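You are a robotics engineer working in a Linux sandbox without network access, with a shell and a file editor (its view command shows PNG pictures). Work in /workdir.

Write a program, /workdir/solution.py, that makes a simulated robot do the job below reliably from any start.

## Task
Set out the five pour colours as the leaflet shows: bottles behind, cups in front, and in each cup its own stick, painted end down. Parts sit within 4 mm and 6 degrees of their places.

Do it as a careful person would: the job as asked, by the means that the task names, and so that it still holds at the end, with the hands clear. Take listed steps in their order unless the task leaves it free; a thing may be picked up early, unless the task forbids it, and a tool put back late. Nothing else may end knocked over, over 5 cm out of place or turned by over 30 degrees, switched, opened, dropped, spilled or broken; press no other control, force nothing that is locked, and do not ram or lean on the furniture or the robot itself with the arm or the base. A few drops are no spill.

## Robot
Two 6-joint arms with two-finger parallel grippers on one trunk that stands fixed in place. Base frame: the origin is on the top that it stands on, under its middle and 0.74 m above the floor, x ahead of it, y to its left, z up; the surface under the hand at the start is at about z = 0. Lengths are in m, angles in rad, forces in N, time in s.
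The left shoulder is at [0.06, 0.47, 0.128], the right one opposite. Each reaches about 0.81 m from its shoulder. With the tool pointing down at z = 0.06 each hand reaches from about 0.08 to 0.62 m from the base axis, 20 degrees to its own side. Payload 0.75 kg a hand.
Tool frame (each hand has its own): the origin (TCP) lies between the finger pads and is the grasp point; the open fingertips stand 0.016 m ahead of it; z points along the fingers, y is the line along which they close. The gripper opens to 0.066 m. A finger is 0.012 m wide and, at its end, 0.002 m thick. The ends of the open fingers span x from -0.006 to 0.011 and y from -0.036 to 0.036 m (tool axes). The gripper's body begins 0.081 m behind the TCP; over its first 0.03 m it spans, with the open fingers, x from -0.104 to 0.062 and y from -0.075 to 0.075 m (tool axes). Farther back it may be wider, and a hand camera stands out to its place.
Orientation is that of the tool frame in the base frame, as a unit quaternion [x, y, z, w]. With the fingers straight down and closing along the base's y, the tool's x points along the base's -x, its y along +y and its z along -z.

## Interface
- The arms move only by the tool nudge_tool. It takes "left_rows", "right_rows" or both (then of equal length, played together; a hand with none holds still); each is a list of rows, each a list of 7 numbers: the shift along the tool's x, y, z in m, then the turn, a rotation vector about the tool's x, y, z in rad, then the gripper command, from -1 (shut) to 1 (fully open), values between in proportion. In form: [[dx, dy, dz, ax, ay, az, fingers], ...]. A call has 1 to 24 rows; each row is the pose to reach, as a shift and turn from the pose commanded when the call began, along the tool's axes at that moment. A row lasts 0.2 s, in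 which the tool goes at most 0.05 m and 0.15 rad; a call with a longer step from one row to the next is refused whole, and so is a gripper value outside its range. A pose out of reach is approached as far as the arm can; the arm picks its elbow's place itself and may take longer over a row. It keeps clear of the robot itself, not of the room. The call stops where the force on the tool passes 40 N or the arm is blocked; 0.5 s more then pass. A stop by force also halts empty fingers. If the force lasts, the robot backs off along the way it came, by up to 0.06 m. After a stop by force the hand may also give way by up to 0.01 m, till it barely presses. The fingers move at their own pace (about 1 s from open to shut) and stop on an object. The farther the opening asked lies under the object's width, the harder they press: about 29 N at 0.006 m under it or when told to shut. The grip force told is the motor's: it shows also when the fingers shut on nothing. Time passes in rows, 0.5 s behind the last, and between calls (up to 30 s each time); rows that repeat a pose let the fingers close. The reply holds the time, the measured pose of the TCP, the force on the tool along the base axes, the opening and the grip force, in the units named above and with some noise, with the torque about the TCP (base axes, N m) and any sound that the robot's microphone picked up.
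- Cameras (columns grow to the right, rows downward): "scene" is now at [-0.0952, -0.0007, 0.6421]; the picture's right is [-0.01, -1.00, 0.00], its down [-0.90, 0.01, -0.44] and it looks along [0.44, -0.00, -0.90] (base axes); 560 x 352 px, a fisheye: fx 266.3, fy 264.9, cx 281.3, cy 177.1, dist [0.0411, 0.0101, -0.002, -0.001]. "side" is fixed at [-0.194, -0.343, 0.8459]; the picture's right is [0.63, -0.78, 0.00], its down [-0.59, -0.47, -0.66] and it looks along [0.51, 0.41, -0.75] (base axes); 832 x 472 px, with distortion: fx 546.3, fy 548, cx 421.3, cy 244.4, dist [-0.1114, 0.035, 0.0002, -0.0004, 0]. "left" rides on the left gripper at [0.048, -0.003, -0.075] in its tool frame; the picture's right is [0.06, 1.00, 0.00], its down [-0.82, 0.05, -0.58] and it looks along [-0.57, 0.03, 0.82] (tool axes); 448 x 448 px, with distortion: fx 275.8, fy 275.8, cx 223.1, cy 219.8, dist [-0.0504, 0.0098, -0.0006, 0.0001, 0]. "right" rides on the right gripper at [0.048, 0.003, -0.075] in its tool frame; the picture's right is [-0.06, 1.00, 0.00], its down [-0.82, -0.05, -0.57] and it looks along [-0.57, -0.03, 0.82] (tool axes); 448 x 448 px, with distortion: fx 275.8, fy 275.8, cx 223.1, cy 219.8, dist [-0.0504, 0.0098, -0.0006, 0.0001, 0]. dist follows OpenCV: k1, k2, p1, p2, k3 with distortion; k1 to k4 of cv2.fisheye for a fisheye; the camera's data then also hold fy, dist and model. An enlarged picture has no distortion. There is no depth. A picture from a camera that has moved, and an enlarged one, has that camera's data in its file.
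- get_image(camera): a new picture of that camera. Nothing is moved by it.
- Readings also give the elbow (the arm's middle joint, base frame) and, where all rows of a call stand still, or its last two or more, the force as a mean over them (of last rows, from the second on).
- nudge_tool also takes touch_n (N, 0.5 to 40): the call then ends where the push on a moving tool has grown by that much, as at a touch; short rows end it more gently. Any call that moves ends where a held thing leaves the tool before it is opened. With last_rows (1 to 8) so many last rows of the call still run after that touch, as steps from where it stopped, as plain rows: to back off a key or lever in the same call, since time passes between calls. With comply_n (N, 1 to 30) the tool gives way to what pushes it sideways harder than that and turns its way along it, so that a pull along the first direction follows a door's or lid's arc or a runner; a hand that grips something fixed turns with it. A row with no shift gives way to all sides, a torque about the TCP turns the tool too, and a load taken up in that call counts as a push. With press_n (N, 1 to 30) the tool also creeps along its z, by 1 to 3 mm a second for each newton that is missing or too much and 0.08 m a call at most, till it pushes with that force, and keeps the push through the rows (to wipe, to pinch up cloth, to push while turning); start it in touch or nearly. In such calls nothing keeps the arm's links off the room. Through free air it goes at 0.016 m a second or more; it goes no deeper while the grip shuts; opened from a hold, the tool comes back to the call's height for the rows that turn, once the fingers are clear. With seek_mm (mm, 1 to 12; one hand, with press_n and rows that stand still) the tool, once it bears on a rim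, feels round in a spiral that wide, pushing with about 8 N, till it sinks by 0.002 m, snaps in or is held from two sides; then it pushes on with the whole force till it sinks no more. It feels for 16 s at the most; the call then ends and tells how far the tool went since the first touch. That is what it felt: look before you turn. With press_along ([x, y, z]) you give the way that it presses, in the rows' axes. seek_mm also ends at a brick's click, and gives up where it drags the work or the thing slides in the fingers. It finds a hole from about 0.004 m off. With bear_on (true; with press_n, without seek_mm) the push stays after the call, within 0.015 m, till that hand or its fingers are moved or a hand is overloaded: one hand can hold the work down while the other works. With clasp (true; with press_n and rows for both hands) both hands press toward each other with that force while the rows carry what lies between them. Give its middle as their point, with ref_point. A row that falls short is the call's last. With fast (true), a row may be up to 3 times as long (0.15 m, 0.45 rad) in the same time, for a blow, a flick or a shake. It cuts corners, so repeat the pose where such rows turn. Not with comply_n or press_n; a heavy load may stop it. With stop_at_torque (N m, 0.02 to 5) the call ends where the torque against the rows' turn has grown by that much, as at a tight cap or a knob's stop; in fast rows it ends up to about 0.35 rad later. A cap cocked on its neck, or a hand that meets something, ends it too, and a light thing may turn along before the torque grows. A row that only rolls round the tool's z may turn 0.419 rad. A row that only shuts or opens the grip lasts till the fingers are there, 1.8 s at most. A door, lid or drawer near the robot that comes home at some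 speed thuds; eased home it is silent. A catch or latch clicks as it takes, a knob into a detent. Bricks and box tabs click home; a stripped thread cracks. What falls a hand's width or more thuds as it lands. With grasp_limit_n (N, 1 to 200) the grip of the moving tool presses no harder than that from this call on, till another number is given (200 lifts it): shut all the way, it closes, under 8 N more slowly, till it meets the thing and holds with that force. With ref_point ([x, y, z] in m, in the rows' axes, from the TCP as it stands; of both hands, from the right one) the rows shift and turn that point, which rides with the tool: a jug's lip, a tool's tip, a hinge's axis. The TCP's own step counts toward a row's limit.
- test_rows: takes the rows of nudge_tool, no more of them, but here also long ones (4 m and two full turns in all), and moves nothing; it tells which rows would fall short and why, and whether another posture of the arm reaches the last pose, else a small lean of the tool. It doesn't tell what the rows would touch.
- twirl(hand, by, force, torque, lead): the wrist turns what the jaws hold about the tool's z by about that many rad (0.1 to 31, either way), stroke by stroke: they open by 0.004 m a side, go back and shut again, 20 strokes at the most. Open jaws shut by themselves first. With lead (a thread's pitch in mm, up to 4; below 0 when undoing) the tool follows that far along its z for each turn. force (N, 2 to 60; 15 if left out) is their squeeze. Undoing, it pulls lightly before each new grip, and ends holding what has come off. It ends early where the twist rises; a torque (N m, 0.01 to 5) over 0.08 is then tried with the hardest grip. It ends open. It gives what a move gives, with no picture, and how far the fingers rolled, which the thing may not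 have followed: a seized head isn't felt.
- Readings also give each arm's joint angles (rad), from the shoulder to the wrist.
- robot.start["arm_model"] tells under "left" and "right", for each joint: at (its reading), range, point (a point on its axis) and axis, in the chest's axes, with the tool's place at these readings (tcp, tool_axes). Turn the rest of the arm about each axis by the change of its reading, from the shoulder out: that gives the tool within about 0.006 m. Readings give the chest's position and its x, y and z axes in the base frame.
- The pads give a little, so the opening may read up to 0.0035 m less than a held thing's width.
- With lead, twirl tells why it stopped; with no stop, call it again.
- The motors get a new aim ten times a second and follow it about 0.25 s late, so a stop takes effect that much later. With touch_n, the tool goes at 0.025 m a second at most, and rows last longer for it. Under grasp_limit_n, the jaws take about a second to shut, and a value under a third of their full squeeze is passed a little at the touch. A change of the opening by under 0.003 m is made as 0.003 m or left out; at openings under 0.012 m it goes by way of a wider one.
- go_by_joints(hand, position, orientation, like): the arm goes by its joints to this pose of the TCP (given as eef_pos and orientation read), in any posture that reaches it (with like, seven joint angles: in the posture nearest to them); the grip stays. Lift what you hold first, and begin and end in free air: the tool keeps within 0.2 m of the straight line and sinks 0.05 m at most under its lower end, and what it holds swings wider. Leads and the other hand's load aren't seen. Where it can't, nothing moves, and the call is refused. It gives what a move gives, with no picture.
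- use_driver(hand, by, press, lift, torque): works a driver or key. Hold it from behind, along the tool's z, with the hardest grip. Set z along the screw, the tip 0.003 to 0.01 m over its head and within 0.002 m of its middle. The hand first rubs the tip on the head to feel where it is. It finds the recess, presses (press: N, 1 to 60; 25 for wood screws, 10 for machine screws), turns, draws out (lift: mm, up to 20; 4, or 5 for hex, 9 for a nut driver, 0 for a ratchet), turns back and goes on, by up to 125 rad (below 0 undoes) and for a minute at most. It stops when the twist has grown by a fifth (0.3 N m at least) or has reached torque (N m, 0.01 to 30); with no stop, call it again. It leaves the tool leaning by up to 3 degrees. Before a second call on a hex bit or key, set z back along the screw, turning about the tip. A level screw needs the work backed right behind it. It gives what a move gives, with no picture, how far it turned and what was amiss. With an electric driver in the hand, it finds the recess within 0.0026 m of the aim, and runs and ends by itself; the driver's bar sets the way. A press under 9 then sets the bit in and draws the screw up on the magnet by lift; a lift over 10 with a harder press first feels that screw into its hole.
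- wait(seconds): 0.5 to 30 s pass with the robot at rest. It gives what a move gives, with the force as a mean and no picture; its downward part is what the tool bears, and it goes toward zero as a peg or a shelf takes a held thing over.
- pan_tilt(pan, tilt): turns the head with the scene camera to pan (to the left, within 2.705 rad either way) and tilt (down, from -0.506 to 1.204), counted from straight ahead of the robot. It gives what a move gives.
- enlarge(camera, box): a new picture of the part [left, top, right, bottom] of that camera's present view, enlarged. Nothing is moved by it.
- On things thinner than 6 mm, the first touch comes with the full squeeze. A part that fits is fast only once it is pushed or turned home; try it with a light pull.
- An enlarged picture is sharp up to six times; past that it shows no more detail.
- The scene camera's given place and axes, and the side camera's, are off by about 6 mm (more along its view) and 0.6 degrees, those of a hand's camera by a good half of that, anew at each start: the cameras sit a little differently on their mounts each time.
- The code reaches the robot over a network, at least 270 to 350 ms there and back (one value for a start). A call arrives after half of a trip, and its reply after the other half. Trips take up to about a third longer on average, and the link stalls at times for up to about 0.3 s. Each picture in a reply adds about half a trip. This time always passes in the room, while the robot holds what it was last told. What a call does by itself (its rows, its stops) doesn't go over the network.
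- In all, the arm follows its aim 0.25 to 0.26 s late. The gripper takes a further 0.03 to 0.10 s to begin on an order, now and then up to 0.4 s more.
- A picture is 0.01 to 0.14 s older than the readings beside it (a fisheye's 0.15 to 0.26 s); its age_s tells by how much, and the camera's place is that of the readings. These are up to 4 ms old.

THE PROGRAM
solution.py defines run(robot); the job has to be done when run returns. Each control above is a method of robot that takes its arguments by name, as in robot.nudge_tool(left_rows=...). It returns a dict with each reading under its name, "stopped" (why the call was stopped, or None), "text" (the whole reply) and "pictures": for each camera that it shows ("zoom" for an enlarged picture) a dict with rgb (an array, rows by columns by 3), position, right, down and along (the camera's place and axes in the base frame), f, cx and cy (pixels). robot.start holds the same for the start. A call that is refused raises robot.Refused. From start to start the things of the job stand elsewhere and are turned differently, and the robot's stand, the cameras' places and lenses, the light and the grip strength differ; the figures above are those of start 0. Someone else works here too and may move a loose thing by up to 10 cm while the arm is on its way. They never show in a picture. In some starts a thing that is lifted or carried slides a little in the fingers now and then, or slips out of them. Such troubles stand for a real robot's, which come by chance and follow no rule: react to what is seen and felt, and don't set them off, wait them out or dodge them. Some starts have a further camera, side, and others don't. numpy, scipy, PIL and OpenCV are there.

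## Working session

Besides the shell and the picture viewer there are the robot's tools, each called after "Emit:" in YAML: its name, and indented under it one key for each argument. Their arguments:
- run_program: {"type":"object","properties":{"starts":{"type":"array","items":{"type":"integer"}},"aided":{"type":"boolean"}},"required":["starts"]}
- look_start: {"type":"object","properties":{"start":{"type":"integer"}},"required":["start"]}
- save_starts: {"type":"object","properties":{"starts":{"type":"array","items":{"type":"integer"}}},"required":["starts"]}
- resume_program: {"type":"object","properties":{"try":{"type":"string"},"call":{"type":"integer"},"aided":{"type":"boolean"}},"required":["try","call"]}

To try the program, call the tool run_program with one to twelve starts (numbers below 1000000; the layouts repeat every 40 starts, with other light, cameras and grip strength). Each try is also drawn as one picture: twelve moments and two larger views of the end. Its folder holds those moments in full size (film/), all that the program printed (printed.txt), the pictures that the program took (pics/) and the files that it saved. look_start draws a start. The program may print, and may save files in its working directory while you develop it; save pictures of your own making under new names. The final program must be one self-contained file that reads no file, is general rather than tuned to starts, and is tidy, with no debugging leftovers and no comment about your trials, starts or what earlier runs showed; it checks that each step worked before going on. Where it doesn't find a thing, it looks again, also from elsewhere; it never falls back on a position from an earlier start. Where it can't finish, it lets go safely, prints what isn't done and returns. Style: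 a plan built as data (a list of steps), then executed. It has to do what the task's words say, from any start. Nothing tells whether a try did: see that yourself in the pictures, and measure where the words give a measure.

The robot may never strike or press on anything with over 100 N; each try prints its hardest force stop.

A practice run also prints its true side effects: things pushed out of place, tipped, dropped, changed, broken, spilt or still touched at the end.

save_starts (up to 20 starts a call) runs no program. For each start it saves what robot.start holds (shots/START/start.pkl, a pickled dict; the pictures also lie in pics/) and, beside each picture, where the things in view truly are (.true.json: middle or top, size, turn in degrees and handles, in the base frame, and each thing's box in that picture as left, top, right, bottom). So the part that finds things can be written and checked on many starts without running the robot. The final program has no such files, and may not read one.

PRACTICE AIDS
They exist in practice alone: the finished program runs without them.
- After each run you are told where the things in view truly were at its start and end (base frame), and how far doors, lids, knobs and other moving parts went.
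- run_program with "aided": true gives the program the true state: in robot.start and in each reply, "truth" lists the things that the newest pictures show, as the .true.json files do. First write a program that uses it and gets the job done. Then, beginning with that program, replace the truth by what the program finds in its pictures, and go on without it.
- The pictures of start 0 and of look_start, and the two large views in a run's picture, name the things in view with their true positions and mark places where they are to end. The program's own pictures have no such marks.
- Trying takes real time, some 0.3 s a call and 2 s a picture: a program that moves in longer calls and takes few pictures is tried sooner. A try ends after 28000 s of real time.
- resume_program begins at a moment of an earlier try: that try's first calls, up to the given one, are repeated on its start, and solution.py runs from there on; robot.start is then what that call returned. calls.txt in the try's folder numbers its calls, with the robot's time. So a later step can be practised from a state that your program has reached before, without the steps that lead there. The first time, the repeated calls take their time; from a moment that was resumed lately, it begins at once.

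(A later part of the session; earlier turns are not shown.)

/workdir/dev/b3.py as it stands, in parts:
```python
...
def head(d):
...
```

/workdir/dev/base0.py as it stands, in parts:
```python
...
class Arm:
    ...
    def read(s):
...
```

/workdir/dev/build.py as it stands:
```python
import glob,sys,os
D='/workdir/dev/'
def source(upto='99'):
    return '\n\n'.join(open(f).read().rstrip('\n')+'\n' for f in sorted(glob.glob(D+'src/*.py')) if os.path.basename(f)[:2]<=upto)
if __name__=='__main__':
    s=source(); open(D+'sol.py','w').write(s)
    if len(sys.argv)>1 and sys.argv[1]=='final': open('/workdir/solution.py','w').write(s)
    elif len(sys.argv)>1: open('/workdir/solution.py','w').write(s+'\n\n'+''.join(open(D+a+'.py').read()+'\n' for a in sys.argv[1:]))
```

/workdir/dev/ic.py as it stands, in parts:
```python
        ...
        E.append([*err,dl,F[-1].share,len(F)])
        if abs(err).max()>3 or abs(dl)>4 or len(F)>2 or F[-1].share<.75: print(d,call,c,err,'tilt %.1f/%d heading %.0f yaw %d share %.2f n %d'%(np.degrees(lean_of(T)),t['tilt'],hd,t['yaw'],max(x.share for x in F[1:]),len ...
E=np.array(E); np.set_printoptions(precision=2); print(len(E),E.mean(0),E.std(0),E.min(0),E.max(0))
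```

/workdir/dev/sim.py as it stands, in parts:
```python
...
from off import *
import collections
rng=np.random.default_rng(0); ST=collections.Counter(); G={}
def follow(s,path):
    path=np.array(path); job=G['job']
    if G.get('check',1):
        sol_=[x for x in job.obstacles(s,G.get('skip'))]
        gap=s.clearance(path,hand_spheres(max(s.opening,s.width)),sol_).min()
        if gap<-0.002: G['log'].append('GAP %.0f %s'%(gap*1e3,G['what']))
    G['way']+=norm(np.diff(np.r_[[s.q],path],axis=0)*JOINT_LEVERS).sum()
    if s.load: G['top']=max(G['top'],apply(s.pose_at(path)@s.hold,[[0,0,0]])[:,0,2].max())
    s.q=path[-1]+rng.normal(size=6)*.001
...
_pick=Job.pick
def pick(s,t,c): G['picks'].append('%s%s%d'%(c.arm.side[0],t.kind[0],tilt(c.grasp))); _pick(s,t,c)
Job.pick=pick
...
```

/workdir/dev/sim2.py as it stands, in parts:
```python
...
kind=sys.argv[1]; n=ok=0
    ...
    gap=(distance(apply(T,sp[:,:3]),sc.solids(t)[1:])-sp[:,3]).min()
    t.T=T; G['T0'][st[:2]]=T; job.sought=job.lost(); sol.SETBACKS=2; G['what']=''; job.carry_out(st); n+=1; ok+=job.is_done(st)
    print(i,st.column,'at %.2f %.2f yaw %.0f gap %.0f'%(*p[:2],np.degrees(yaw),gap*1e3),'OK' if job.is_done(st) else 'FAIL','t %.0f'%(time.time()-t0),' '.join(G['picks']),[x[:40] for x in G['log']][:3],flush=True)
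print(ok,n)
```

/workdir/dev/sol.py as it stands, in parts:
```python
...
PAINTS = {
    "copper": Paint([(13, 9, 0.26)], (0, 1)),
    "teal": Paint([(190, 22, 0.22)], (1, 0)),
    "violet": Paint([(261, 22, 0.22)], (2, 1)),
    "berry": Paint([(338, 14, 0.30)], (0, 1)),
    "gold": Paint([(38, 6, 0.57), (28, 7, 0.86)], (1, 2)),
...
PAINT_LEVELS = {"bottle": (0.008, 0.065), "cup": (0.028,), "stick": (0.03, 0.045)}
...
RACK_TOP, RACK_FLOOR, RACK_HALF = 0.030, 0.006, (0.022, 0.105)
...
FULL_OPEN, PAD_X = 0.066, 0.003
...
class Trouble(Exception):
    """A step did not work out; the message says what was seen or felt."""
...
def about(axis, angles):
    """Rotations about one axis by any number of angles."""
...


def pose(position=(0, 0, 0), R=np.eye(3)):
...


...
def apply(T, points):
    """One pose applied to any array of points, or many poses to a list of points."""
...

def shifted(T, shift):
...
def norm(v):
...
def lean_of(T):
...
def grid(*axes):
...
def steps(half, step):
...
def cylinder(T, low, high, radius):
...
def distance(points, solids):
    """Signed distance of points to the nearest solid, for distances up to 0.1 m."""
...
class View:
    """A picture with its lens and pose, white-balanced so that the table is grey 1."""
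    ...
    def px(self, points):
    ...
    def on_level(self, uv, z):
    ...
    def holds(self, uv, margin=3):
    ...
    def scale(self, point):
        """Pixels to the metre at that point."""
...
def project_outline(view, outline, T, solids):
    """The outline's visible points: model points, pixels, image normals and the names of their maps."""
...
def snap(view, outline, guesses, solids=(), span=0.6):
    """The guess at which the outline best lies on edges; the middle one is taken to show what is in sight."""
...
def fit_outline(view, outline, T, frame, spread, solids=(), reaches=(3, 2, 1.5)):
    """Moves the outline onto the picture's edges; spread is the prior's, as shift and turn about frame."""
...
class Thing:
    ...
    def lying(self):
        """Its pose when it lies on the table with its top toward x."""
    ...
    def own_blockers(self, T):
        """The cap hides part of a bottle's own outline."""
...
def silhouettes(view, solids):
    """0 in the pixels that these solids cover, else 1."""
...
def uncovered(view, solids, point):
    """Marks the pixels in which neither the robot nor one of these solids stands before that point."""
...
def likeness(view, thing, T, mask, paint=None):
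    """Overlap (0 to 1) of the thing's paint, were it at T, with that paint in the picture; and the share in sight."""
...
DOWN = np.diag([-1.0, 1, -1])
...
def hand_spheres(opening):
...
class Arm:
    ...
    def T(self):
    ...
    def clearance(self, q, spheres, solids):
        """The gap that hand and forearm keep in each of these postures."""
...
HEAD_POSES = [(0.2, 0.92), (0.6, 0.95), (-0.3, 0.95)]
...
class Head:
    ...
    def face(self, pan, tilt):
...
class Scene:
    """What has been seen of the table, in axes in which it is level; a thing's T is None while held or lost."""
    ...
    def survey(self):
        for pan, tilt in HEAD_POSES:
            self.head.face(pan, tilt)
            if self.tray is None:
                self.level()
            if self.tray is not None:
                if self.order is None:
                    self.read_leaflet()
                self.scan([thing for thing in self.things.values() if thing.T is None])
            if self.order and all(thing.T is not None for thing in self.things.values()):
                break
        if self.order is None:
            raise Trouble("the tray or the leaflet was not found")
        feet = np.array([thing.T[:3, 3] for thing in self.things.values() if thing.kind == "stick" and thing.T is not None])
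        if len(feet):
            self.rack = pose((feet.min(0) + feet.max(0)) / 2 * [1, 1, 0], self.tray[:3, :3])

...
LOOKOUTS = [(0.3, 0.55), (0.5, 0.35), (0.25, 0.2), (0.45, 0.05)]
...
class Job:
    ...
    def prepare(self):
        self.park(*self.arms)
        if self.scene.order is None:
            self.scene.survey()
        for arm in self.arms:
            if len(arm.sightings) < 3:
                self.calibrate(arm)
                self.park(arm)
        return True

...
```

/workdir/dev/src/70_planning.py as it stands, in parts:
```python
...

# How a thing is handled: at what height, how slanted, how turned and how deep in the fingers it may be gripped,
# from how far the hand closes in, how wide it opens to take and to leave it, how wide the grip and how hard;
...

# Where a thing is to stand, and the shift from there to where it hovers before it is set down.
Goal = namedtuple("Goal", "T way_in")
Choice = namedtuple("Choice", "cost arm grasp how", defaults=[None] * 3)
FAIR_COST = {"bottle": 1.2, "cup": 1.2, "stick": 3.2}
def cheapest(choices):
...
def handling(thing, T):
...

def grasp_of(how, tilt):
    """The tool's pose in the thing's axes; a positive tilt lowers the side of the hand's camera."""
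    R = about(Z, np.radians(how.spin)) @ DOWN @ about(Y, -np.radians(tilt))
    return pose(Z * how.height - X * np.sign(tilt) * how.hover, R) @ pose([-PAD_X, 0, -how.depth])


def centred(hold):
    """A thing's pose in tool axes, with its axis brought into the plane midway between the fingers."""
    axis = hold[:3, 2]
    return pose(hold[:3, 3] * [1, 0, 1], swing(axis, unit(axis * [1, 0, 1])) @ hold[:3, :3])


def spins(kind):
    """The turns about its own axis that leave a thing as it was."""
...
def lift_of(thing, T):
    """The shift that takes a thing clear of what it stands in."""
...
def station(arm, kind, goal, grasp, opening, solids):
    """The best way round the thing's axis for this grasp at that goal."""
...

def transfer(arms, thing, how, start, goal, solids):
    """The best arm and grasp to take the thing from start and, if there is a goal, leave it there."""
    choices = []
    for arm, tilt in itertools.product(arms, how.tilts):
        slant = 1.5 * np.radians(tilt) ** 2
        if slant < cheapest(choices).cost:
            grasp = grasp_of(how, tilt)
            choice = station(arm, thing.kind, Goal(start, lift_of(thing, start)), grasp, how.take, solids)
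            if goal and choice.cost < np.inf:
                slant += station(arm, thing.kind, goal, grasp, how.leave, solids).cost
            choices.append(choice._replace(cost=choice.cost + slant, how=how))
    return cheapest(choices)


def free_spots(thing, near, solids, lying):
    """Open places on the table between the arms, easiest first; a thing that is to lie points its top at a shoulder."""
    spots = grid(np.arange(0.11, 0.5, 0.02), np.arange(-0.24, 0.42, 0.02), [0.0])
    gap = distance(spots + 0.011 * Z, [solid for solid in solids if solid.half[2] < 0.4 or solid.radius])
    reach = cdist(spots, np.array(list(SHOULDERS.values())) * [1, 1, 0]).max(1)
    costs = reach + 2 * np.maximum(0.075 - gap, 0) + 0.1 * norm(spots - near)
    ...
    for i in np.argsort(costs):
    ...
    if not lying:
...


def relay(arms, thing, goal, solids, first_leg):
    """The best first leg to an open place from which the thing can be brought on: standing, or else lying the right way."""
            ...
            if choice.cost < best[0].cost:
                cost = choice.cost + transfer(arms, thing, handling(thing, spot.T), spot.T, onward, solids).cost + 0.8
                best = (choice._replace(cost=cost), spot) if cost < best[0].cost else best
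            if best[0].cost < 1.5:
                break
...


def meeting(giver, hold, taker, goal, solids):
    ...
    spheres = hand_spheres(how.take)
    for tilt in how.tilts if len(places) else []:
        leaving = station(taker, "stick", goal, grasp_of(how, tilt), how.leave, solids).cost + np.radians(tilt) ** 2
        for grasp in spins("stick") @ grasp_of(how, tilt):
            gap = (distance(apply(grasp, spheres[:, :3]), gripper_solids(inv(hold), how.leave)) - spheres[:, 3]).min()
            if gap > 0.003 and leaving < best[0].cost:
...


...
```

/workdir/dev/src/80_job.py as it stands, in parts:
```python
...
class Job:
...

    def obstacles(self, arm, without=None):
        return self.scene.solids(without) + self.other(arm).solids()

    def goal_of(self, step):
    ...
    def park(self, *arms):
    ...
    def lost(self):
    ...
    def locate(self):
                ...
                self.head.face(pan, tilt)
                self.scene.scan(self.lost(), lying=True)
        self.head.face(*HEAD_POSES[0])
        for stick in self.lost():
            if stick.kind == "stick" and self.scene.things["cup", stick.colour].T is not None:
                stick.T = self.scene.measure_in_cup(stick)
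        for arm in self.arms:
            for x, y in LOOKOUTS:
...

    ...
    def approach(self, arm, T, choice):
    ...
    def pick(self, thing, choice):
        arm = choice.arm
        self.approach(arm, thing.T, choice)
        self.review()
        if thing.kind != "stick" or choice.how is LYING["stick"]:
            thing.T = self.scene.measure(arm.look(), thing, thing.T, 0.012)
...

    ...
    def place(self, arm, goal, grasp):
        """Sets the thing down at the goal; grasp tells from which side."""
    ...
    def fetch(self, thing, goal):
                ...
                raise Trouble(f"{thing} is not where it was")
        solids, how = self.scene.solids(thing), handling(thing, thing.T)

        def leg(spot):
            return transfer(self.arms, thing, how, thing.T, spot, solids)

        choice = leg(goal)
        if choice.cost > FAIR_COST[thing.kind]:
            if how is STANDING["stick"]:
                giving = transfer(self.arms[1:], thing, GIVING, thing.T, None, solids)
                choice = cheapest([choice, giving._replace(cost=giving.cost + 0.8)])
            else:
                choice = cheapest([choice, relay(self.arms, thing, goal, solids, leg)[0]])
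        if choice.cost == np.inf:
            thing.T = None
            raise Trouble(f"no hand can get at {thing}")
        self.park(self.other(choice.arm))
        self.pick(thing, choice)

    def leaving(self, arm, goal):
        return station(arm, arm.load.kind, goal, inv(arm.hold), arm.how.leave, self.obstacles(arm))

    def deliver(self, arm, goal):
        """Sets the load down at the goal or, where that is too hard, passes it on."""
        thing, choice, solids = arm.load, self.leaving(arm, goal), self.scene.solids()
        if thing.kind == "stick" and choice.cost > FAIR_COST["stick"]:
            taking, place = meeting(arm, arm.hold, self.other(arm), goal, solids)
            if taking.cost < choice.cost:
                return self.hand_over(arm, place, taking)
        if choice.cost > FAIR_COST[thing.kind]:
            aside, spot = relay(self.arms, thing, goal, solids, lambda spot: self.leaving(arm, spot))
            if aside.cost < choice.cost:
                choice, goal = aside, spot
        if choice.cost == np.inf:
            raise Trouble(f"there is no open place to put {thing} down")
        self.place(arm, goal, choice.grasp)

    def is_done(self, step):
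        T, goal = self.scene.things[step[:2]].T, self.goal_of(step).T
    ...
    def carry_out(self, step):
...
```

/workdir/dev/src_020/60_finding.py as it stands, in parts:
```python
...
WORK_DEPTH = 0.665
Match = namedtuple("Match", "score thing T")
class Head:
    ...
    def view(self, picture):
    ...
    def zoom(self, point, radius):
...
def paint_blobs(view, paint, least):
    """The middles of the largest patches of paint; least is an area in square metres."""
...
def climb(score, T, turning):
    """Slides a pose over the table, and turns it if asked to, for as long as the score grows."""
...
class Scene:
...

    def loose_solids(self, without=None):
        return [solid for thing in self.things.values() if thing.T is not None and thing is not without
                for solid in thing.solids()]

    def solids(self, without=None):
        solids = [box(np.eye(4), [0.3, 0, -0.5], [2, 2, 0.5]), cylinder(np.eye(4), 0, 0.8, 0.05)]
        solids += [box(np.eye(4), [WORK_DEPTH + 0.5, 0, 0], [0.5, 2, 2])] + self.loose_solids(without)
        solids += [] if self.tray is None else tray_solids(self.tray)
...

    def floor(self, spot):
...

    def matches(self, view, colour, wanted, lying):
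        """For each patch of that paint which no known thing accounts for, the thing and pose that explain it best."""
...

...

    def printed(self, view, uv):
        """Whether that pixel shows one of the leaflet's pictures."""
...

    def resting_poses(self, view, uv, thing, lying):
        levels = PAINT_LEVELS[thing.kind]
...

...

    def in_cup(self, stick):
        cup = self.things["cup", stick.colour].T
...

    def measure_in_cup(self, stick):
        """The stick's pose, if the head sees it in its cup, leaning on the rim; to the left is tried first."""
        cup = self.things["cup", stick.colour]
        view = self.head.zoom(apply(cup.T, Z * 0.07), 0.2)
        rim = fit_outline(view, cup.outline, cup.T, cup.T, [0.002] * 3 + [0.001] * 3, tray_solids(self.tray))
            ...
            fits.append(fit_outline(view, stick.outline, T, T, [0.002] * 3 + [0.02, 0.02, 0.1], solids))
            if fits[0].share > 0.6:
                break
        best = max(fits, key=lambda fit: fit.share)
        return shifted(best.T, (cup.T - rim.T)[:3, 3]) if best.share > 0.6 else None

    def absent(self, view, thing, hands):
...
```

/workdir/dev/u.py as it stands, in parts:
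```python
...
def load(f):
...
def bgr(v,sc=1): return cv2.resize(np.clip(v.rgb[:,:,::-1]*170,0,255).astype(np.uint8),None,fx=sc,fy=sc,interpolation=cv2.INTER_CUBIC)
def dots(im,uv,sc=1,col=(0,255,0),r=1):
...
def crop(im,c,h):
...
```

```bash
cd /workdir/dev; python3 - <<'E'
def rep(a,b):
    global s
    assert s.count(a)==1,a
    s=s.replace(a,b)
p='/workdir/dev/src/70_planning.py'; s=open(p).read()
rep(s[s.index('# How a thing is handled'):s.index('# Where a thing is to stand')],'''# How a thing is handled: at what heights, how slanted, how turned and how deep in the fingers it may be gripped,
# from how far the hand closes in, how wide it opens to take and to leave it, how wide the grip and how hard;
# and, for a thing too flat to be aimed at, from what height the fingertips feel their way down to it.
Handling = namedtuple("Handling", "heights tilts spin depth approach take leave width squeeze hover", defaults=[0])
STANDING = {
    "bottle": Handling([0.062], (0, 10, 20, 30, 40, 50, 60, 75), 0, 0, 0.065, 0.056, 0.048, 0.031, 16),
    "cup": Handling([0.058], (0, 10, 20, 30, 45, 60), 0, 0, 0.05, 0.066, 0.066, 0.051, 7),
    "stick": Handling([0.098], (0, 15, -15, 30, -30, 45, -45, 55, -55), 90, 0.006, 0.05, 0.026, 0.03, 0.002, 20),
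}
STEEP = np.outer([45, 55, 65, 78, 90, 105, 125], [1, -1]).ravel()
LYING = {
    "bottle": Handling([0.06, 0.072, 0.045, 0.025], STEEP, 0, 0.009, 0.065, 0.047, 0.047, 0.031, 16),
    "cup": Handling([0.056, 0.04], STEEP, 0, 0.004, 0.05, 0.066, 0.066, 0.049, 7),
    "stick": Handling([0.088, 0.102, 0.07, 0.05, 0.03, 0.012], STEEP, 0, 0.015, 0.05, 0.027, 0.027, 0.013, 20, 0.009),
}
GIVING = STANDING["stick"]._replace(heights=[0.054], tilts=(62, -62, 70, -70))
TAKING = STANDING["stick"]._replace(heights=[0.104])

''')
rep(s[s.index('def grasp_of'):s.index('def centred')],'''def grasps_of(how):
    """Each grasp as the tool's pose in the thing's axes, with what it costs; a positive tilt lowers the hand's camera."""
    for height, tilt in itertools.product(how.heights, np.radians(how.tilts)):
        R = about(Z, np.radians(how.spin)) @ DOWN @ about(Y, -tilt)
        grasp = pose(Z * height - X * np.sign(tilt) * how.hover, R) @ pose([-PAD_X, 0, -how.depth])
        yield grasp, 1.5 * tilt ** 2 + 30 * abs(height - how.heights[0])


''')
rep(s[s.index('def transfer'):s.index('def free_spots')],'''def grips(arms, thing, T, how, solids):
    """The arms and grasps that can take the thing from T, cheapest first."""
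    choices = []
    for arm, (grasp, cost) in itertools.product(arms, grasps_of(how)):
        choice = station(arm, thing.kind, Goal(T, lift_of(thing, T)), grasp, how.take, solids)
        if choice.cost < np.inf:
            choices.append(choice._replace(cost=choice.cost + cost, how=how))
    return sorted(choices, key=lambda choice: choice.cost)


def transfer(choices, thing, goal, solids):
    """The best of these grips with which to leave the thing at the goal."""
    best = Choice(np.inf)
    for choice in choices:
        if choice.cost < best.cost:
            cost = choice.cost + station(choice.arm, thing.kind, goal, choice.grasp, choice.how.leave, solids).cost
            best = cheapest([best, choice._replace(cost=cost)])
    return best


''')
rep('''                cost = choice.cost + transfer(arms, thing, handling(thing, spot.T), spot.T, onward, solids).cost + 0.8
''','''                how = handling(thing, spot.T)
                again = grips(arms, thing, spot.T, how._replace(heights=how.heights[:1]), solids)
                cost = choice.cost + transfer(again, thing, onward, solids).cost + 0.8
''')
rep("            if best[0].cost < 1.5:","            if best[0].cost < (11 if lying else 1.5):")
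rep('''    for tilt in how.tilts if len(places) else []:
        leaving = station(taker, "stick", goal, grasp_of(how, tilt), how.leave, solids).cost + np.radians(tilt) ** 2
        for grasp in spins("stick") @ grasp_of(how, tilt):
''','''    for either, slant in grasps_of(how) if len(places) else []:
        leaving = station(taker, "stick", goal, either, how.leave, solids).cost + slant / 1.5
        for grasp in spins("stick") @ either:
''')
open(p,'w').write(s)
p='/workdir/dev/src/80_job.py'; s=open(p).read()
rep(s[s.index('        solids, how = self.scene.solids(thing), handling'):s.index('    def leaving')],'''        solids, how = self.scene.solids(thing), handling(thing, thing.T)
        choices = grips(self.arms, thing, thing.T, how, solids)
        choice = transfer(choices, thing, goal, solids)
        if choice.cost > FAIR_COST[thing.kind]:
            if how is STANDING["stick"]:
                giving = cheapest(grips(self.arms[1:], thing, thing.T, GIVING, solids))
                other = giving._replace(cost=giving.cost + 0.8)
            else:
                other, _ = relay(self.arms, thing, goal, solids, lambda spot: transfer(choices, thing, spot, solids))
            choice = cheapest([choice, other])
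        if choice.cost < np.inf:
            self.pick(thing, choice)
        elif not self.make_room(thing):
            thing.T = None
            raise Trouble(f"no hand can get at {thing}")

    def make_room(self, thing):
        """Sets aside one of the bottles or empty cups that keep the hands from the thing; tells whether that may help."""
        scene, middle = self.scene, apply(thing.T, 0.05 * Z)
        filled = [stick.colour for stick in scene.things.values() if stick.T is not None and scene.in_cup(stick)]
        others = [other for other in scene.things.values() if other is not thing and other.T is not None
                  and (other.kind == "bottle" or other.kind == "cup" and other.colour not in filled)]
        others.sort(key=lambda other: norm(other.T[:3, 3] - middle))
        for count in range(1, min(len(others), 4) + 1):
            if grips(self.arms, thing, thing.T, handling(thing, thing.T), scene.solids(thing, *others[:count])):
                other = others[count - 1]
                solids = scene.solids(other)
                choices = grips(self.arms, other, other.T, handling(other, other.T), solids)
                for spot in free_spots(other, middle, solids + [cylinder(pose(middle), -0.05, 0.05, 0.12)], False):
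                    choice = transfer(choices, other, spot, solids)
                    if choice.cost < 8:
                        self.pick(other, choice)
                        self.place(choice.arm, spot, self.leaving(choice.arm, spot).grasp)
                        return True
        return False

''')
rep('''        arm = choice.arm
        self.approach(arm, thing.T, choice)
''','''        arm = choice.arm
        self.park(self.other(arm))
        self.approach(arm, thing.T, choice)
''')
rep("def obstacles(self, arm, without=None):\n        return self.scene.solids(without)","def obstacles(self, arm, *without):\n        return self.scene.solids(*without)")
open(p,'w').write(s)
p='/workdir/dev/src/60_finding.py'; s=open(p).read()
rep("def loose_solids(self, without=None):","def loose_solids(self, *without):")
rep("thing.T is not None and thing is not without","thing.T is not None and thing not in without")
rep("def solids(self, without=None):","def solids(self, *without):")
rep("self.loose_solids(without)","self.loose_solids(*without)")
open(p,'w').write(s)
p='/workdir/dev/sim2.py'; s=open(p).read()
rep("job.carry_out(st); n+=1","job.carry_out(st)\n    if not job.is_done(st):\n        G['picks'].append('LATER'); G['log']=[]; t.T=T\n        for s in plan[plan.index(st)+1:]:\n            if s.kind!='stick' or s.colour!=st.colour or kind=='bottle': sc.things[s[:2]].T=job.goal_of(s).T\n        job.carry_out(st)\n    n+=1")
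open(p,'w').write(s)
E
python3 build.py;  (python3 sim2.py bottle 0 24 > s1.txt 2>&1 &  python3 sim2.py stick 0 24 > s2.txt 2>&1; wait); cat s1.txt s2.txt
```

```text
0 0 at 0.32 -0.19 yaw 329 gap 89 OK t 6 rb45 >^0.3 lb0 >0.4 []
1 1 at 0.41 0.11 yaw 271 gap 17 OK t 19 lb-90 >_2.6 lb55 >0.4 []
2 0 at 0.19 -0.41 yaw 262 gap 95 OK t 12 rb-105 >_2.7 lb-65 >0.3 []
3 0 at 0.27 -0.15 yaw 156 gap 67 OK t 5 lb-55 >0.3 []
4 4 at 0.42 -0.17 yaw 136 gap 13 OK t 4 lb-45 >0.2 []
5 4 at 0.23 -0.13 yaw 235 gap 26 OK t 11 rb90 >0.7 []
6 1 at 0.40 -0.19 yaw 119 gap 7 OK t 7 rb-55 >^0.3 lb0 >0.4 ['GAP -2 ']
7 0 at 0.26 -0.24 yaw 109 gap 50 OK t 4 lb-45 >0.3 []
8 4 at 0.40 -0.17 yaw 87 gap 14 OK t 10 rb-125 >_2.9 rb78 >0.5 ['GAP -8 ']
9 1 at 0.52 -0.16 yaw 282 gap 10 OK t 4 rb45 >0.8 []
10 4 at 0.23 -0.11 yaw 49 gap 23 OK t 4 lb-55 >0.3 []
11 2 at 0.33 -0.19 yaw 168 gap 17 OK t 4 rb-55 >0.3 []
12 4 at 0.24 -0.25 yaw 1 gap 8 OK t 21 rb90 >_1.8 lb-65 >^1.3 LATER rb-45 >0.3 []
13 0 at 0.12 -0.07 yaw 353 gap 35 OK t 5 lb65 >0.5 []
14 2 at 0.40 -0.28 yaw 167 gap 15 OK t 4 rb65 >0.7 []
15 0 at 0.17 -0.09 yaw 27 gap 33 OK t 5 lb-55 >0.3 []
16 1 at 0.42 0.14 yaw 67 gap 23 OK t 3 lb-45 >0.3 []
17 4 at 0.35 -0.37 yaw 139 gap 39 OK t 4 rb90 >0.5 []
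18 0 at 0.26 -0.16 yaw 140 gap 76 OK t 4 lb-45 >0.3 []
19 1 at 0.52 -0.21 yaw 223 gap 9 OK t 36 rb-78 >_2.0 rb-65 >^1.3 LATER rb65 >^0.6 lb0 >0.5 []
20 0 at 0.29 -0.20 yaw 26 gap 14 OK t 8 rb78 >^0.7 lb10 >0.4 []
21 3 at 0.12 0.04 yaw 353 gap 30 OK t 3 lb-45 >0.3 []
22 4 at 0.28 -0.31 yaw 356 gap 20 OK t 3 rb45 >0.3 []
23 2 at 0.35 -0.22 yaw 307 gap 14 OK t 7 rb65 >^0.4 lb0 >0.4 []
24 24
0 3 at 0.40 -0.05 yaw 81 gap 20 OK t 7 rs-90 >1.0 ['GAP -4 ', 'hand:']
1 0 at 0.50 -0.00 yaw 261 gap 11 OK t 6 ls125 >_4.7 ls78 >0.9 ['GAP -11 ']
2 3 at 0.42 -0.22 yaw 262 gap 3 OK t 3 rs55 >0.1 []
3 3 at 0.41 0.00 yaw 273 gap 17 OK t 5 ls-105 >_2.7 rs78 >0.8 ['GAP -14 ']
4 4 at 0.34 -0.11 yaw 325 gap 21 OK t 2 rs55 >0.1 []
5 4 at 0.37 -0.07 yaw 200 gap 10 OK t 2 rs55 >0.1 ['GAP -2 ']
6 0 at 0.44 0.06 yaw 3 gap 27 OK t 11 ls-90 >_2.7 ls65 >0.5 []
7 3 at 0.52 -0.12 yaw 109 gap 3 OK t 8 rs-90 >1.0 ['GAP -4 ', 'hand:']
8 4 at 0.20 -0.14 yaw 141 gap 2 OK t 3 rs-65 >1.1 []
9 0 at 0.51 -0.17 yaw 101 gap 10 OK t 22 rs78 >0.3 ['GAP -8 ', 'hand:']
10 4 at 0.37 -0.13 yaw 54 gap 16 OK t 4 rs90 >1.0 ['hand:']
11 1 at 0.40 -0.03 yaw 53 gap 6 OK t 2 ls-55 >0.3 []
12 4 at 0.24 -0.20 yaw 4 gap 32 OK t 2 rs-78 >1.3 []
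13 3 at 0.48 0.02 yaw 151 gap 4 OK t 8 ls-78 >_2.5 rs78 >2.1 []
14 1 at 0.35 -0.18 yaw 197 gap 19 OK t 4 rs65 >0.2 []
15 3 at 0.39 -0.04 yaw 281 gap 16 OK t 3 rs-78 >2.2 ['GAP -12 ']
16 0 at 0.41 0.08 yaw 80 gap 14 OK t 5 ls-55 >0.1 []
17 4 at 0.38 -0.18 yaw 91 gap 8 OK t 7 rs78 >1.0 ['hand:']
18 3 at 0.40 0.11 yaw 113 gap 6 OK t 10 ls105 >_2.6 rs-65 >0.4 []
19 0 at 0.37 -0.19 yaw 196 gap 12 OK t 6 rs-78 >0.2 ['hand:', 'GAP -4 ']
20 3 at 0.40 -0.10 yaw 93 gap 22 OK t 9 rs-105 >1.0 ['GAP -13 ', 'hand:']
21 2 at 0.37 -0.09 yaw 71 gap 7 OK t 5 rs90 >0.9 ['hand:']
22 4 at 0.37 -0.12 yaw 237 gap 3 OK t 2 rs-78 >0.4 []
23 1 at 0.48 -0.01 yaw 149 gap 14 OK t 6 ls-78 >_2.9 rs78 >0.2 []
24 24
```

```bash
cd /workdir/dev; python3 - <<'E'
p='/workdir/dev/sim.py'; s=open(p).read()
s=s.replace("G['log'].append('GAP %.0f %s'%(gap*1e3,G['what']))","G['log'].append('GAP %.0f %s %s'%(gap*1e3,G['what'],'/'.join(f.name for f in traceback.extract_stack()[-4:-1])))").replace("import collections","import collections,traceback")
open(p,'w').write(s)
E
for i in 1 3 15 20; do python3 sim2.py stick $i $((i+1)); done; python3 sim2.py bottle 8 9
```

```text
1 0 at 0.50 -0.00 yaw 261 gap 11 OK t 6 ls125 >_4.7 ls78 >0.9 ['GAP -11  take/take/glide']
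1 1
3 3 at 0.41 0.00 yaw 273 gap 17 OK t 5 ls-105 >_2.7 rs78 >0.8 ['GAP -14  take/take/glide']
1 1
15 3 at 0.39 -0.04 yaw 281 gap 16 OK t 3 rs-78 >2.2 ['GAP -12  take/take/glide']
1 1
20 3 at 0.40 -0.10 yaw 93 gap 22 OK t 10 rs-105 >1.0 ['GAP -13  take/take/glide', 'hand:']
1 1
8 4 at 0.40 -0.17 yaw 87 gap 14 OK t 10 rb-125 >_2.9 rb78 >0.5 ['GAP -8  take/take/glide']
1 1
```

```bash
cd /workdir/dev; python3 - <<'E'
p='/workdir/dev/sim.py'; s=open(p).read()
s=s.replace("        if gap<-0.002:","        if gap<-0.002 and 'D' in os.environ: print(s.clearance(path,hand_spheres(max(s.opening,s.width)),sol_)*1e3, s.opening,s.width)\n        if gap<-0.002:")
s=s.replace("G['picks'].append('%s%s%d'%(c.arm.side[0],t.kind[0],tilt(c.grasp)))","G['picks'].append('%s%s%d(%.1f)'%(c.arm.side[0],t.kind[0],tilt(c.grasp),c.cost))")
open(p,'w').write(s)
E
for i in 1 3 15; do D=1 python3 sim2.py stick $i $((i+1)); done; D=1 python3 sim2.py bottle 8 9
```

```text
[ 11.5   7.7   2.2  -3.2  -5.5  -7.1  -9.3 -10.9] 0.027 0.066
1 0 at 0.50 -0.00 yaw 261 gap 11 OK t 7 ls125(21.5) >_4.7 ls78(6.4) >0.9 ['GAP -11  take/take/glide']
1 1
[ 11.5  10.1   8.6   2.1  -4.3 -10.2 -10.8 -14.1] 0.027 0.0659
3 3 at 0.41 0.00 yaw 273 gap 17 OK t 5 ls-105(23.6) >_2.7 rs78(6.5) >0.8 ['GAP -14  take/take/glide']
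1 1
[ 21.   15.7   9.2   2.7  -3.9  -7.8  -7.7 -11.9] 0.027 0.0659
15 3 at 0.39 -0.04 yaw 281 gap 16 OK t 3 rs-78(11.7) >2.2 ['GAP -12  take/take/glide']
1 1
[23.7 22.4 21.  18.5 14.1  8.7  3.4 -2.  -3.9 -5.3 -8.1] 0.047 0.0659
8 4 at 0.40 -0.17 yaw 87 gap 14 OK t 11 rb-125(35.9) >_2.9 rb78(5.7) >0.5 ['GAP -8  take/take/glide']
1 1
```

```bash
cd /workdir/dev; python3 - <<'E'
def rep(a,b):
    global s
    assert s.count(a)==1,a
    s=s.replace(a,b)
p='/workdir/dev/sim.py'; s=open(p).read()
rep("    path=np.array(path); job=G['job']\n","    path=np.array(path); job=G['job']; s.width=s.opening or s.width\n")
open(p,'w').write(s)
p='/workdir/dev/src/60_finding.py'; s=open(p).read()
rep(s[s.index('    def matches'):s.index('    def printed')],'''    def matches(self, view, colour, wanted, fallen):
        """For each patch of that paint which no known thing accounts for, the thing and pose that explain it best."""
        alike = [self.things[kind, colour] for kind in PAINT_LEVELS]
        known = [solid for thing in alike if thing.T is not None for solid in thing.solids()]
        unexplained = cv2.erode(silhouettes(view, known), np.ones((3, 3)))
        paint, found = view.paint(colour) * unexplained, []
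        for uv in paint_blobs(view, paint, 8e-5):
            spot = view.on_level(uv, 0.04)
            if not (0 < spot[0] < WORK_DEPTH and abs(spot[1]) < 0.75) or self.printed(view, uv):
                continue
            mask, best = uncovered(view, self.loose_solids(), spot) * unexplained, Match(0.0, None, None)
            for thing in (thing for thing in alike if thing.T is None):
                def score(T):
                    overlap, in_sight = likeness(view, thing, T, mask, paint)
                    return overlap * min(in_sight + 0.3, 1)

                for guesses in [self.standing_poses(view, uv, thing), *(self.fallen_poses(view, uv, thing) if fallen else [])]:
                    T = max(guesses, key=score)
                    if score(T) > 0.15:
                        value, T = climb(score, T, lean_of(T) > 0.2)
                        if fallen:
                            fit = self.refit(view, thing, T)
                            T, edges = fit.T, min(fit.matched / (fit.visible + 10) + 0.3, 1)
                            value = score(T) * edges * (1 if self.at_rest(thing, T) else 0.85)
                        best = max(best, Match(value, thing, T), key=lambda match: match.score)
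            if best.thing in wanted:
                found.append(best)
        return found

''')
rep(s[s.index('    def resting_poses'):s.index('    def in_cup')],'''    def standing_poses(self, view, uv, thing):
        feet = [self.floor(view.on_level(uv, z + self.floor(view.on_level(uv, z))[2])) for z in PAINT_LEVELS[thing.kind]]
        return [pose(foot + Z * RACK_FLOOR * (thing.kind == "stick"), self.tray[:3, :3]) for foot in feet]

    def fallen_poses(self, view, uv, thing):
        """Groups of like poses in which the thing lies or leans on something, with its paint at that pixel."""
        spheres, sight = thing.spheres(), view.on_level(uv, np.arange(0.15, -0.003, -0.003)[:, None])
        for slopes in [0], [-0.6, -0.3], [0.3, 0.6, 1.0]:
            heading, slope, level = grid(np.arange(24) * np.pi / 12, slopes, PAINT_LEVELS[thing.kind]).T
            R = about(Z, heading) @ about(Y, -slope) @ thing.lying()[:3, :3]
            T = pose(sight - (R[:, :, 2] * level[:, None])[:, None], R[:, None])
            touching = (distance(apply(T, spheres[:, :3]), self.solids(thing)) < spheres[:, 3] - 0.002).any(-1)
            yield from np.split(T[np.arange(len(T)), touching.argmax(1)], 6)

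    def at_rest(self, thing, T):
        """Whether the thing stands, or lies flat, right on the table or the board."""
        height = T[2, 3] - self.floor(T[:3, 3])[2]
        flat = abs(lean_of(T) - lean_of(thing.lying())) < 0.08 and abs(height - thing.lying()[2, 3]) < 0.005
        return flat or lean_of(T) < 0.15 and height < 0.01

    def search(self, views, wanted, fallen=False, least=0.4):
        """Gives each wanted thing the pose of its best match, if that is good enough."""
        for colour in {thing.colour for thing in wanted}:
            found = [match for view in views for match in self.matches(view, colour, wanted, fallen)]
            for match in sorted(found, key=lambda match: match.score):
                if match.score > least:
                    match.thing.T = match.T

    def scan(self, wanted, fallen=False):
        views = [self.head.zoom([0.33, y, 0.03], 0.29) for y in (0.45, 0.1, -0.25)]
        self.search(views, wanted, fallen)
        self.search(views, [thing for thing in wanted if thing.T is None], fallen, 0.3)

    def refit(self, view, thing, T):
        """Fits the thing's outline, moving it only as far as the way it rests allows."""
        if not self.at_rest(thing, T):
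            spread = [0.008] * 3 + [0.2] * 3
        elif lean_of(T) > 0.8:
            spread = [0.005, 0.005, 0.001, 0.01, 0.01, 0.15]
        elif thing.kind == "stick":
            spread = [0.004, 0.004, 0.001, 0.06, 0.02, 0.02]
        else:
            spread = [0.005, 0.005, 0.0015] + [0.008] * 3
        solids = self.solids(thing)[3:] + thing.own_blockers(T)
        return fit_outline(view, thing.outline, T, pose(T[:3, 3]), spread, solids, (5, 3, 2, 1.5))

    def measure(self, view, thing, T, reach):
        """The thing's pose, if the picture shows it within reach of T."""
        guesses = shifted(T, grid(steps(reach, 0.001), steps(reach, 0.001), [0]))
        fit = self.refit(view, thing, snap(view, thing.outline, guesses, self.solids(thing)[3:] + thing.own_blockers(T)))
        overlap, _ = likeness(view, thing, fit.T, uncovered(view, self.loose_solids(thing), fit.T[:3, 3]))
        return fit.T if fit.share > 0.35 and overlap > 0.15 else None

''')
rep("lying=True)","fallen=True)")
rep('''    def measure_in_cup(self, stick):
        """The stick's pose, if the head sees it in its cup, leaning on the rim; to the left is tried first."""
        cup = self.things["cup", stick.colour]
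''','''    def measure_in_cup(self, stick, cup=None):
        """The stick's pose, if the head sees it lean on the rim of its own cup or that one; to the left is tried first."""
        cup = cup or self.things["cup", stick.colour]
''')
rep('''            if fits[0].share > 0.6:
                break
        best = max(fits, key=lambda fit: fit.share)
        return shifted(best.T, (cup.T - rim.T)[:3, 3]) if best.share > 0.6 else None
''','''            if cup.colour != stick.colour and likeness(view, stick, fits[-1].T, silhouettes(view, cup.solids()))[0] < 0.2:
                fits.pop()
            elif not sector and fits[0].share > 0.6:
                break
        best = max(fits, key=lambda fit: fit.share, default=None)
        return shifted(best.T, (cup.T - rim.T)[:3, 3]) if best and best.share > 0.6 else None
''')
open(p,'w').write(s)
p='/workdir/dev/src/80_job.py'; s=open(p).read()
s=s.replace("lying=True)","fallen=True)")
rep('''        for stick in self.lost():
            if stick.kind == "stick" and self.scene.things["cup", stick.colour].T is not None:
                stick.T = self.scene.measure_in_cup(stick)
''','''        for stick, colour in itertools.product(self.lost(), PAINTS):
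            cup = self.scene.things["cup", colour]
            if stick.kind == "stick" and stick.T is None and cup.T is not None:
                stick.T = self.scene.measure_in_cup(stick, cup)
''')
open(p,'w').write(s)
E
python3 build.py; cat se3.py | head -30; cat tr.py
```

```text
from u import *
D=pickle.load(open('/workdir/runs/019_start20/self.pkl','rb'))
R=[];Ts=[]
for s,T,t in D:
    if s=='mast' or ('fall short' in t and "robot's body" not in t): continue
    Ts.append(pose(-SHOULDERS[s]*[1,1,0])@T); R.append("robot's body" in t)
Ts=np.array(Ts); bad=np.array(R); out=[]
for a in(.03,.045,.06,.075):
  for z0 in(-.03,-.05,-.07,-.09,-.11):
    P=apply(Ts,np.array([[0,y,z0] for y in(-a,0,a)]+[[0,0,-.15],[0,0,-.2]]))
    for h in np.arange(.03,.2,.01):
        Q=P.copy(); Q[...,2]-=np.clip(Q[...,2],0,h); g=norm(Q).min(1); lim=g[bad].max()
        out.append(((g[~bad]<lim).sum(),round((lim-g[~bad].min())*1e3),a,z0,round(h,2),round(lim*1e3)))
print(*sorted(out)[:8],sep='\n')
# truth history: tr.py run kind [colour]
from u import *
R=pickle.load(open(f'/workdir/runs/{sys.argv[1]}/rec.pkl','rb')); kind=sys.argv[2]
for c in sys.argv[3:] or PAINTS:
    last=None; o=[]
    for e in R:
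        t=e['truth'].get((kind,c))
        if not t: continue
        s=(tuple(int(round(x*1e3)) for x in t['centre']),t['tilt'],int(t['yaw']))
        if kind=='stick' and len(sys.argv)==3 and not(t['centre'][0]<.29 and t['centre'][2]<.07 and t['tilt']>15): continue
        if s!=last: o.append('%d:%s t%d y%d'%(t['call'],list(s[0]),s[1],s[2]))
        last=s
    print(c,' | '.join(o))
```

```bash
cd /workdir/dev; python3 - <<'E'
def rep(a,b):
    global s
    assert s.count(a)==1,a
    s=s.replace(a,b)
p='/workdir/dev/src/80_job.py'; s=open(p).read()
rep(s[s.index('        for pan, tilt in HEAD_POSES:\n            if self.lost'):s.index('        for arm in self.arms:\n            for x, y in LOOKOUTS')],'''        for stick, colour in itertools.product(self.lost(), PAINTS):
            cup = self.scene.things["cup", colour]
            if stick.kind == "stick" and stick.T is None and cup.T is not None:
                stick.T = self.scene.measure_in_cup(stick, cup)
        for pan, tilt in HEAD_POSES:
            if self.lost():
                self.head.face(pan, tilt)
                self.scene.scan(self.lost(), fallen=True)
        self.head.face(*HEAD_POSES[0])
''')
open(p,'w').write(s)
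E
python3 build.py; cat > fa.py <<'E'
# offline test of finding fallen things: fa.py run...
from u import *
import sol
H=dict(bottle=.052,cup=.035,stick=.057)
def scene_of(e):
    sc=Scene(None); sc.tray,sc.rack,sc.card=e['tray'],e['rack'],e['card']
    for k,T in e['things'].items(): sc.things[k].T=T
    return sc
def fallen(e):
    for k,t in e['truth'].items():
        if isinstance(k,tuple) and t['tilt']>12 and not(k[0]=='stick' and t['tilt']<35): yield k,t
ims=[]
for run in sys.argv[1:]:
    R=pickle.load(open(f'/workdir/runs/{run}/rec.pkl','rb')); seen=set()
    for e in R:
        if e['kind']!='zoom' or e['C'] is None: continue
        held=[a['load'] for a in e['arms']]
        for k,t in fallen(e):
            if k in held or t['call']!=e['picture'].get('call'): continue
            v=View(e['picture'],e['T'],e['white']); c=apply(e['C'],t['centre']); key=(k,tuple(np.round(t['centre'],2)),round(v.scale(c),-2))
            if key in seen or not v.holds(v.px(c),40): continue
            seen.add(key); sc=scene_of(e); th=sc.things[k]; th.T=None; t0=time.time(); m=sc.matches(v,k[1],[th],True); m.sort(key=lambda m:-m.score)
            im=bgr(v)
            if m:
                T=m[0].T; f=sc.refit(v,th,T); dots(im,project_outline(v,th.outline,T,[])[1])
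                print(run,t['call'],k,'sc %.1f'%(v.scale(c)/1e3),[round(float(x.score),2) for x in m],'share %.2f'%f.share,'err',(apply(T,Z*H[k[0]])-c)*1e3,'lean %.0f/%d'%(np.degrees(lean_of(T)),t['tilt']),'%.1fs'%(time.time()-t0))
            else: print(run,t['call'],k,'NONE',c)
            h=int(v.scale(c)*.085); im=cv2.resize(crop(im,v.px(c),h),(300,300)); cv2.putText(im,'%s %d'%(run[-7:],t['call']),(2,14),0,.5,(0,255,255)); ims.append(im)
ims+=[0*ims[0]]*(-len(ims)%6); cv2.imwrite('m.png',np.concatenate([np.concatenate(ims[i:i+6],1) for i in range(0,len(ims),6)][:6]))
E
python3 fa.py 021_start24 020_start24 017_start20 015_start5
```

```text
021_start24 713 ('stick', 'berry') sc 1.0 [0.83, 0.4] share 0.99 err [ 1.4  0.4 -1.3] lean 90/90 1.7s
021_start24 714 ('bottle', 'violet') sc 0.9 [0.53, 0.53, 0.07] share 0.58 err [ 1.  -2.1 -2.7] lean 83/90 2.3s
021_start24 714 ('stick', 'berry') sc 0.8 [0.83, 0.32] share 1.00 err [ 1.6  0.5 -1.5] lean 90/90 1.6s
021_start24 763 ('stick', 'berry') sc 1.0 [0.83, 0.41] share 0.96 err [ 0.7 -0.1 -1. ] lean 90/90 1.7s
021_start24 764 ('stick', 'berry') sc 0.8 [0.82, 0.33] share 1.00 err [ 0.8 -0.1 -1.3] lean 90/90 1.6s
021_start24 788 ('stick', 'berry') sc 1.0 [0.83, 0.41] share 1.00 err [ 1.5  0.3 -1.2] lean 90/90 1.6s
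021_start24 789 ('stick', 'berry') sc 0.8 [0.84, 0.35] share 1.00 err [ 1.7  0.3 -1.6] lean 90/90 1.7s
021_start24 807 ('bottle', 'violet') sc 2.1 [0.52, 0.49] share 0.47 err [  4.8  -6.8 -12.9] lean 87/90 2.1s
021_start24 817 ('stick', 'berry') sc 1.0 [0.82, 0.38] share 0.97 err [ 1.2 -0.3 -1.2] lean 90/90 1.6s
021_start24 818 ('stick', 'berry') sc 0.8 [0.83, 0.35] share 1.00 err [ 1.3 -0.2 -1.6] lean 90/90 1.5s
020_start24 83 ('bottle', 'violet') sc 0.9 [0.57, 0.28, 0.07] share 0.55 err [ 0.2 -1.8 -0.9] lean 80/90 1.9s
020_start24 346 ('bottle', 'violet') sc 0.9 [0.58, 0.55, 0.06] share 0.53 err [ 3.4 -3.2 -4.5] lean 89/90 2.2s
020_start24 408 ('bottle', 'violet') sc 0.9 [0.57, 0.52, 0.08] share 0.62 err [ 3.3 -4.3 -7.9] lean 86/90 2.2s
020_start24 571 ('bottle', 'violet') sc 1.3 [0.47, 0.4] share 0.58 err [ 0.1 -3.4 -5.8] lean 81/90 1.7s
020_start24 630 ('stick', 'berry') sc 1.3 [0.81, 0.37] share 0.92 err [ 1.4  0.4 -1.2] lean 90/90 1.5s
020_start24 631 ('stick', 'berry') sc 1.2 [0.83] share 0.91 err [ 1.1  0.6 -0.6] lean 90/90 0.9s
020_start24 635 ('stick', 'berry') sc 1.0 [0.83, 0.38] share 1.00 err [ 1.4  0.4 -1.3] lean 90/90 1.6s
020_start24 636 ('stick', 'berry') sc 0.8 [0.83, 0.37] share 1.00 err [ 1.5  0.5 -1.5] lean 90/90 1.6s
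020_start24 709 ('stick', 'berry') sc 2.1 [0.82] share 0.84 err [ 1.1  0.3 -0.7] lean 90/90 0.9s
017_start20 337 ('cup', 'gold') sc 1.0 [0.58] share 0.45 err [-0.4 -1.6 -2.1] lean 83/84 0.7s
017_start20 338 ('cup', 'gold') sc 0.9 [0.59] share 0.51 err [ 0.4 -2.5 -2.4] lean 81/84 0.7s
017_start20 637 ('cup', 'teal') sc 1.0 [0.67] share 0.60 err [ 0.2  2.8 -0.5] lean 79/84 0.7s
017_start20 758 ('cup', 'gold') sc 1.0 [0.43] share 0.49 err [  2.2   4.  -14.7] lean 65/39 0.8s
017_start20 759 ('cup', 'gold') sc 0.8 [0.39] share 0.37 err [-12.8  10.   -4.6] lean 0/39 0.7s
017_start20 883 ('cup', 'berry') sc 1.0 [0.64] share 0.45 err [-3.6 -2.   5.7] lean 80/84 0.7s
017_start20 884 ('cup', 'berry') sc 0.8 [0.62] share 0.57 err [-3.3 -2.1  5.5] lean 80/84 0.8s
017_start20 1002 ('cup', 'teal') sc 1.0 [0.61] share 0.60 err [-0.2  3.6  2.4] lean 74/84 0.6s
017_start20 1047 ('cup', 'teal') sc 0.9 [0.5] share 0.47 err [-0.3  1.7  0.9] lean 56/60 0.8s
017_start20 1176 ('cup', 'copper') sc 0.8 [0.57] share 0.51 err [ 2.   2.7 -2.2] lean 84/84 0.7s
017_start20 1214 ('cup', 'gold') sc 2.1 [0.35] share 0.26 err [-5.3  5.7 -7.2] lean 1/39 1.8s
017_start20 1225 ('cup', 'berry') sc 2.2 [0.63] share 0.50 err [-0.7 -2.1 -3. ] lean 83/84 0.9s
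017_start20 1243 ('cup', 'berry') sc 1.2 [0.77] share 0.65 err [-0.7 -1.7 -1.4] lean 82/84 0.8s
017_start20 1243 ('stick', 'gold') sc 1.2 [0.7] share 0.86 err [-16.1   3.1  28. ] lean 88/90 1.0s
017_start20 1245 ('cup', 'berry') sc 1.4 [0.75] share 0.61 err [-0.6 -1.4 -1.2] lean 82/84 0.8s
017_start20 1245 ('stick', 'gold') sc 1.3 [0.69] share 0.88 err [-9.3  1.2 17.8] lean 86/90 0.9s
017_start20 1255 ('cup', 'berry') sc 1.0 [0.73] share 0.53 err [-0.1 -2.2  1.2] lean 79/84 0.8s
017_start20 1255 ('stick', 'gold') sc 1.0 [0.69] share 0.85 err [-13.9   2.3  27.9] lean 85/90 1.7s
017_start20 1256 ('cup', 'berry') sc 0.8 [0.72] share 0.56 err [ 1.1 -1.8 -0.7] lean 81/84 0.7s
017_start20 1256 ('cup', 'gold') NONE [ 0.2 -0.8 -0.7]
017_start20 1256 ('stick', 'gold') sc 0.8 [0.69] share 0.84 err [-13.6   2.3  27.1] lean 84/90 1.4s
017_start20 1260 ('cup', 'copper') sc 0.7 [0.59] share 0.43 err [ 2.2  6.2 -2.2] lean 84/84 0.6s
017_start20 1260 ('stick', 'gold') sc 0.9 [0.78] share 0.91 err [-2.3  3.4  5. ] lean 87/90 1.4s
017_start20 1261 ('cup', 'berry') sc 0.4 [0.65] share 0.60 err [ 0.7  0.1 -0.8] lean 81/84 0.6s
017_start20 1261 ('cup', 'gold') NONE [ 0.2 -0.8 -0.7]
017_start20 1261 ('stick', 'gold') sc 0.4 [0.75] share 0.94 err [-0.8  3.8  2.7] lean 87/90 1.3s
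017_start20 1264 ('cup', 'copper') sc 0.6 [0.6] share 0.51 err [ 0.2 -0.7 -2. ] lean 83/84 0.6s
017_start20 1265 ('cup', 'berry') sc 0.9 [0.74] share 0.60 err [-2.2 -6.3 -0. ] lean 80/84 0.6s
017_start20 1298 ('cup', 'berry') sc 2.2 [0.67] share 0.51 err [-0.1 -1.9 -2.8] lean 83/84 0.7s
017_start20 1298 ('stick', 'gold') sc 2.1 [0.72] share 0.82 err [-10.6   1.9  16. ] lean 91/90 1.5s
017_start20 1670 ('cup', 'copper') sc 0.5 [0.6] share 0.50 err [ 0.4 -0.9 -2.1] lean 84/84 0.6s
017_start20 2144 ('cup', 'copper') sc 1.0 [0.52] share 0.45 err [ 2.   2.4 -2.6] lean 84/84 0.7s
017_start20 2203 ('stick', 'gold') sc 2.2 [0.72] share 0.83 err [-9.2  1.8 14. ] lean 91/90 1.5s
015_start5 255 ('bottle', 'copper') sc 0.8 [0.31] share 0.63 err [ 5.1  6.3 -5.7] lean 91/90 0.9s
015_start5 426 ('bottle', 'copper') sc 1.4 [0.56, 0.44] share 0.61 err [  9.3   8.7 -12.4] lean 86/90 1.7s
015_start5 450 ('bottle', 'copper') sc 1.8 [0.12] share 0.10 err [-64.5  71.7  -4.5] lean 91/90 0.7s
015_start5 578 ('bottle', 'copper') sc 1.6 [0.4] share 0.51 err [ 10.4   9.6 -14.5] lean 87/90 5.2s
015_start5 591 ('bottle', 'copper') sc 1.7 [0.57, 0.56] share 0.61 err [  9.7   8.7 -13.2] lean 86/90 2.0s
```

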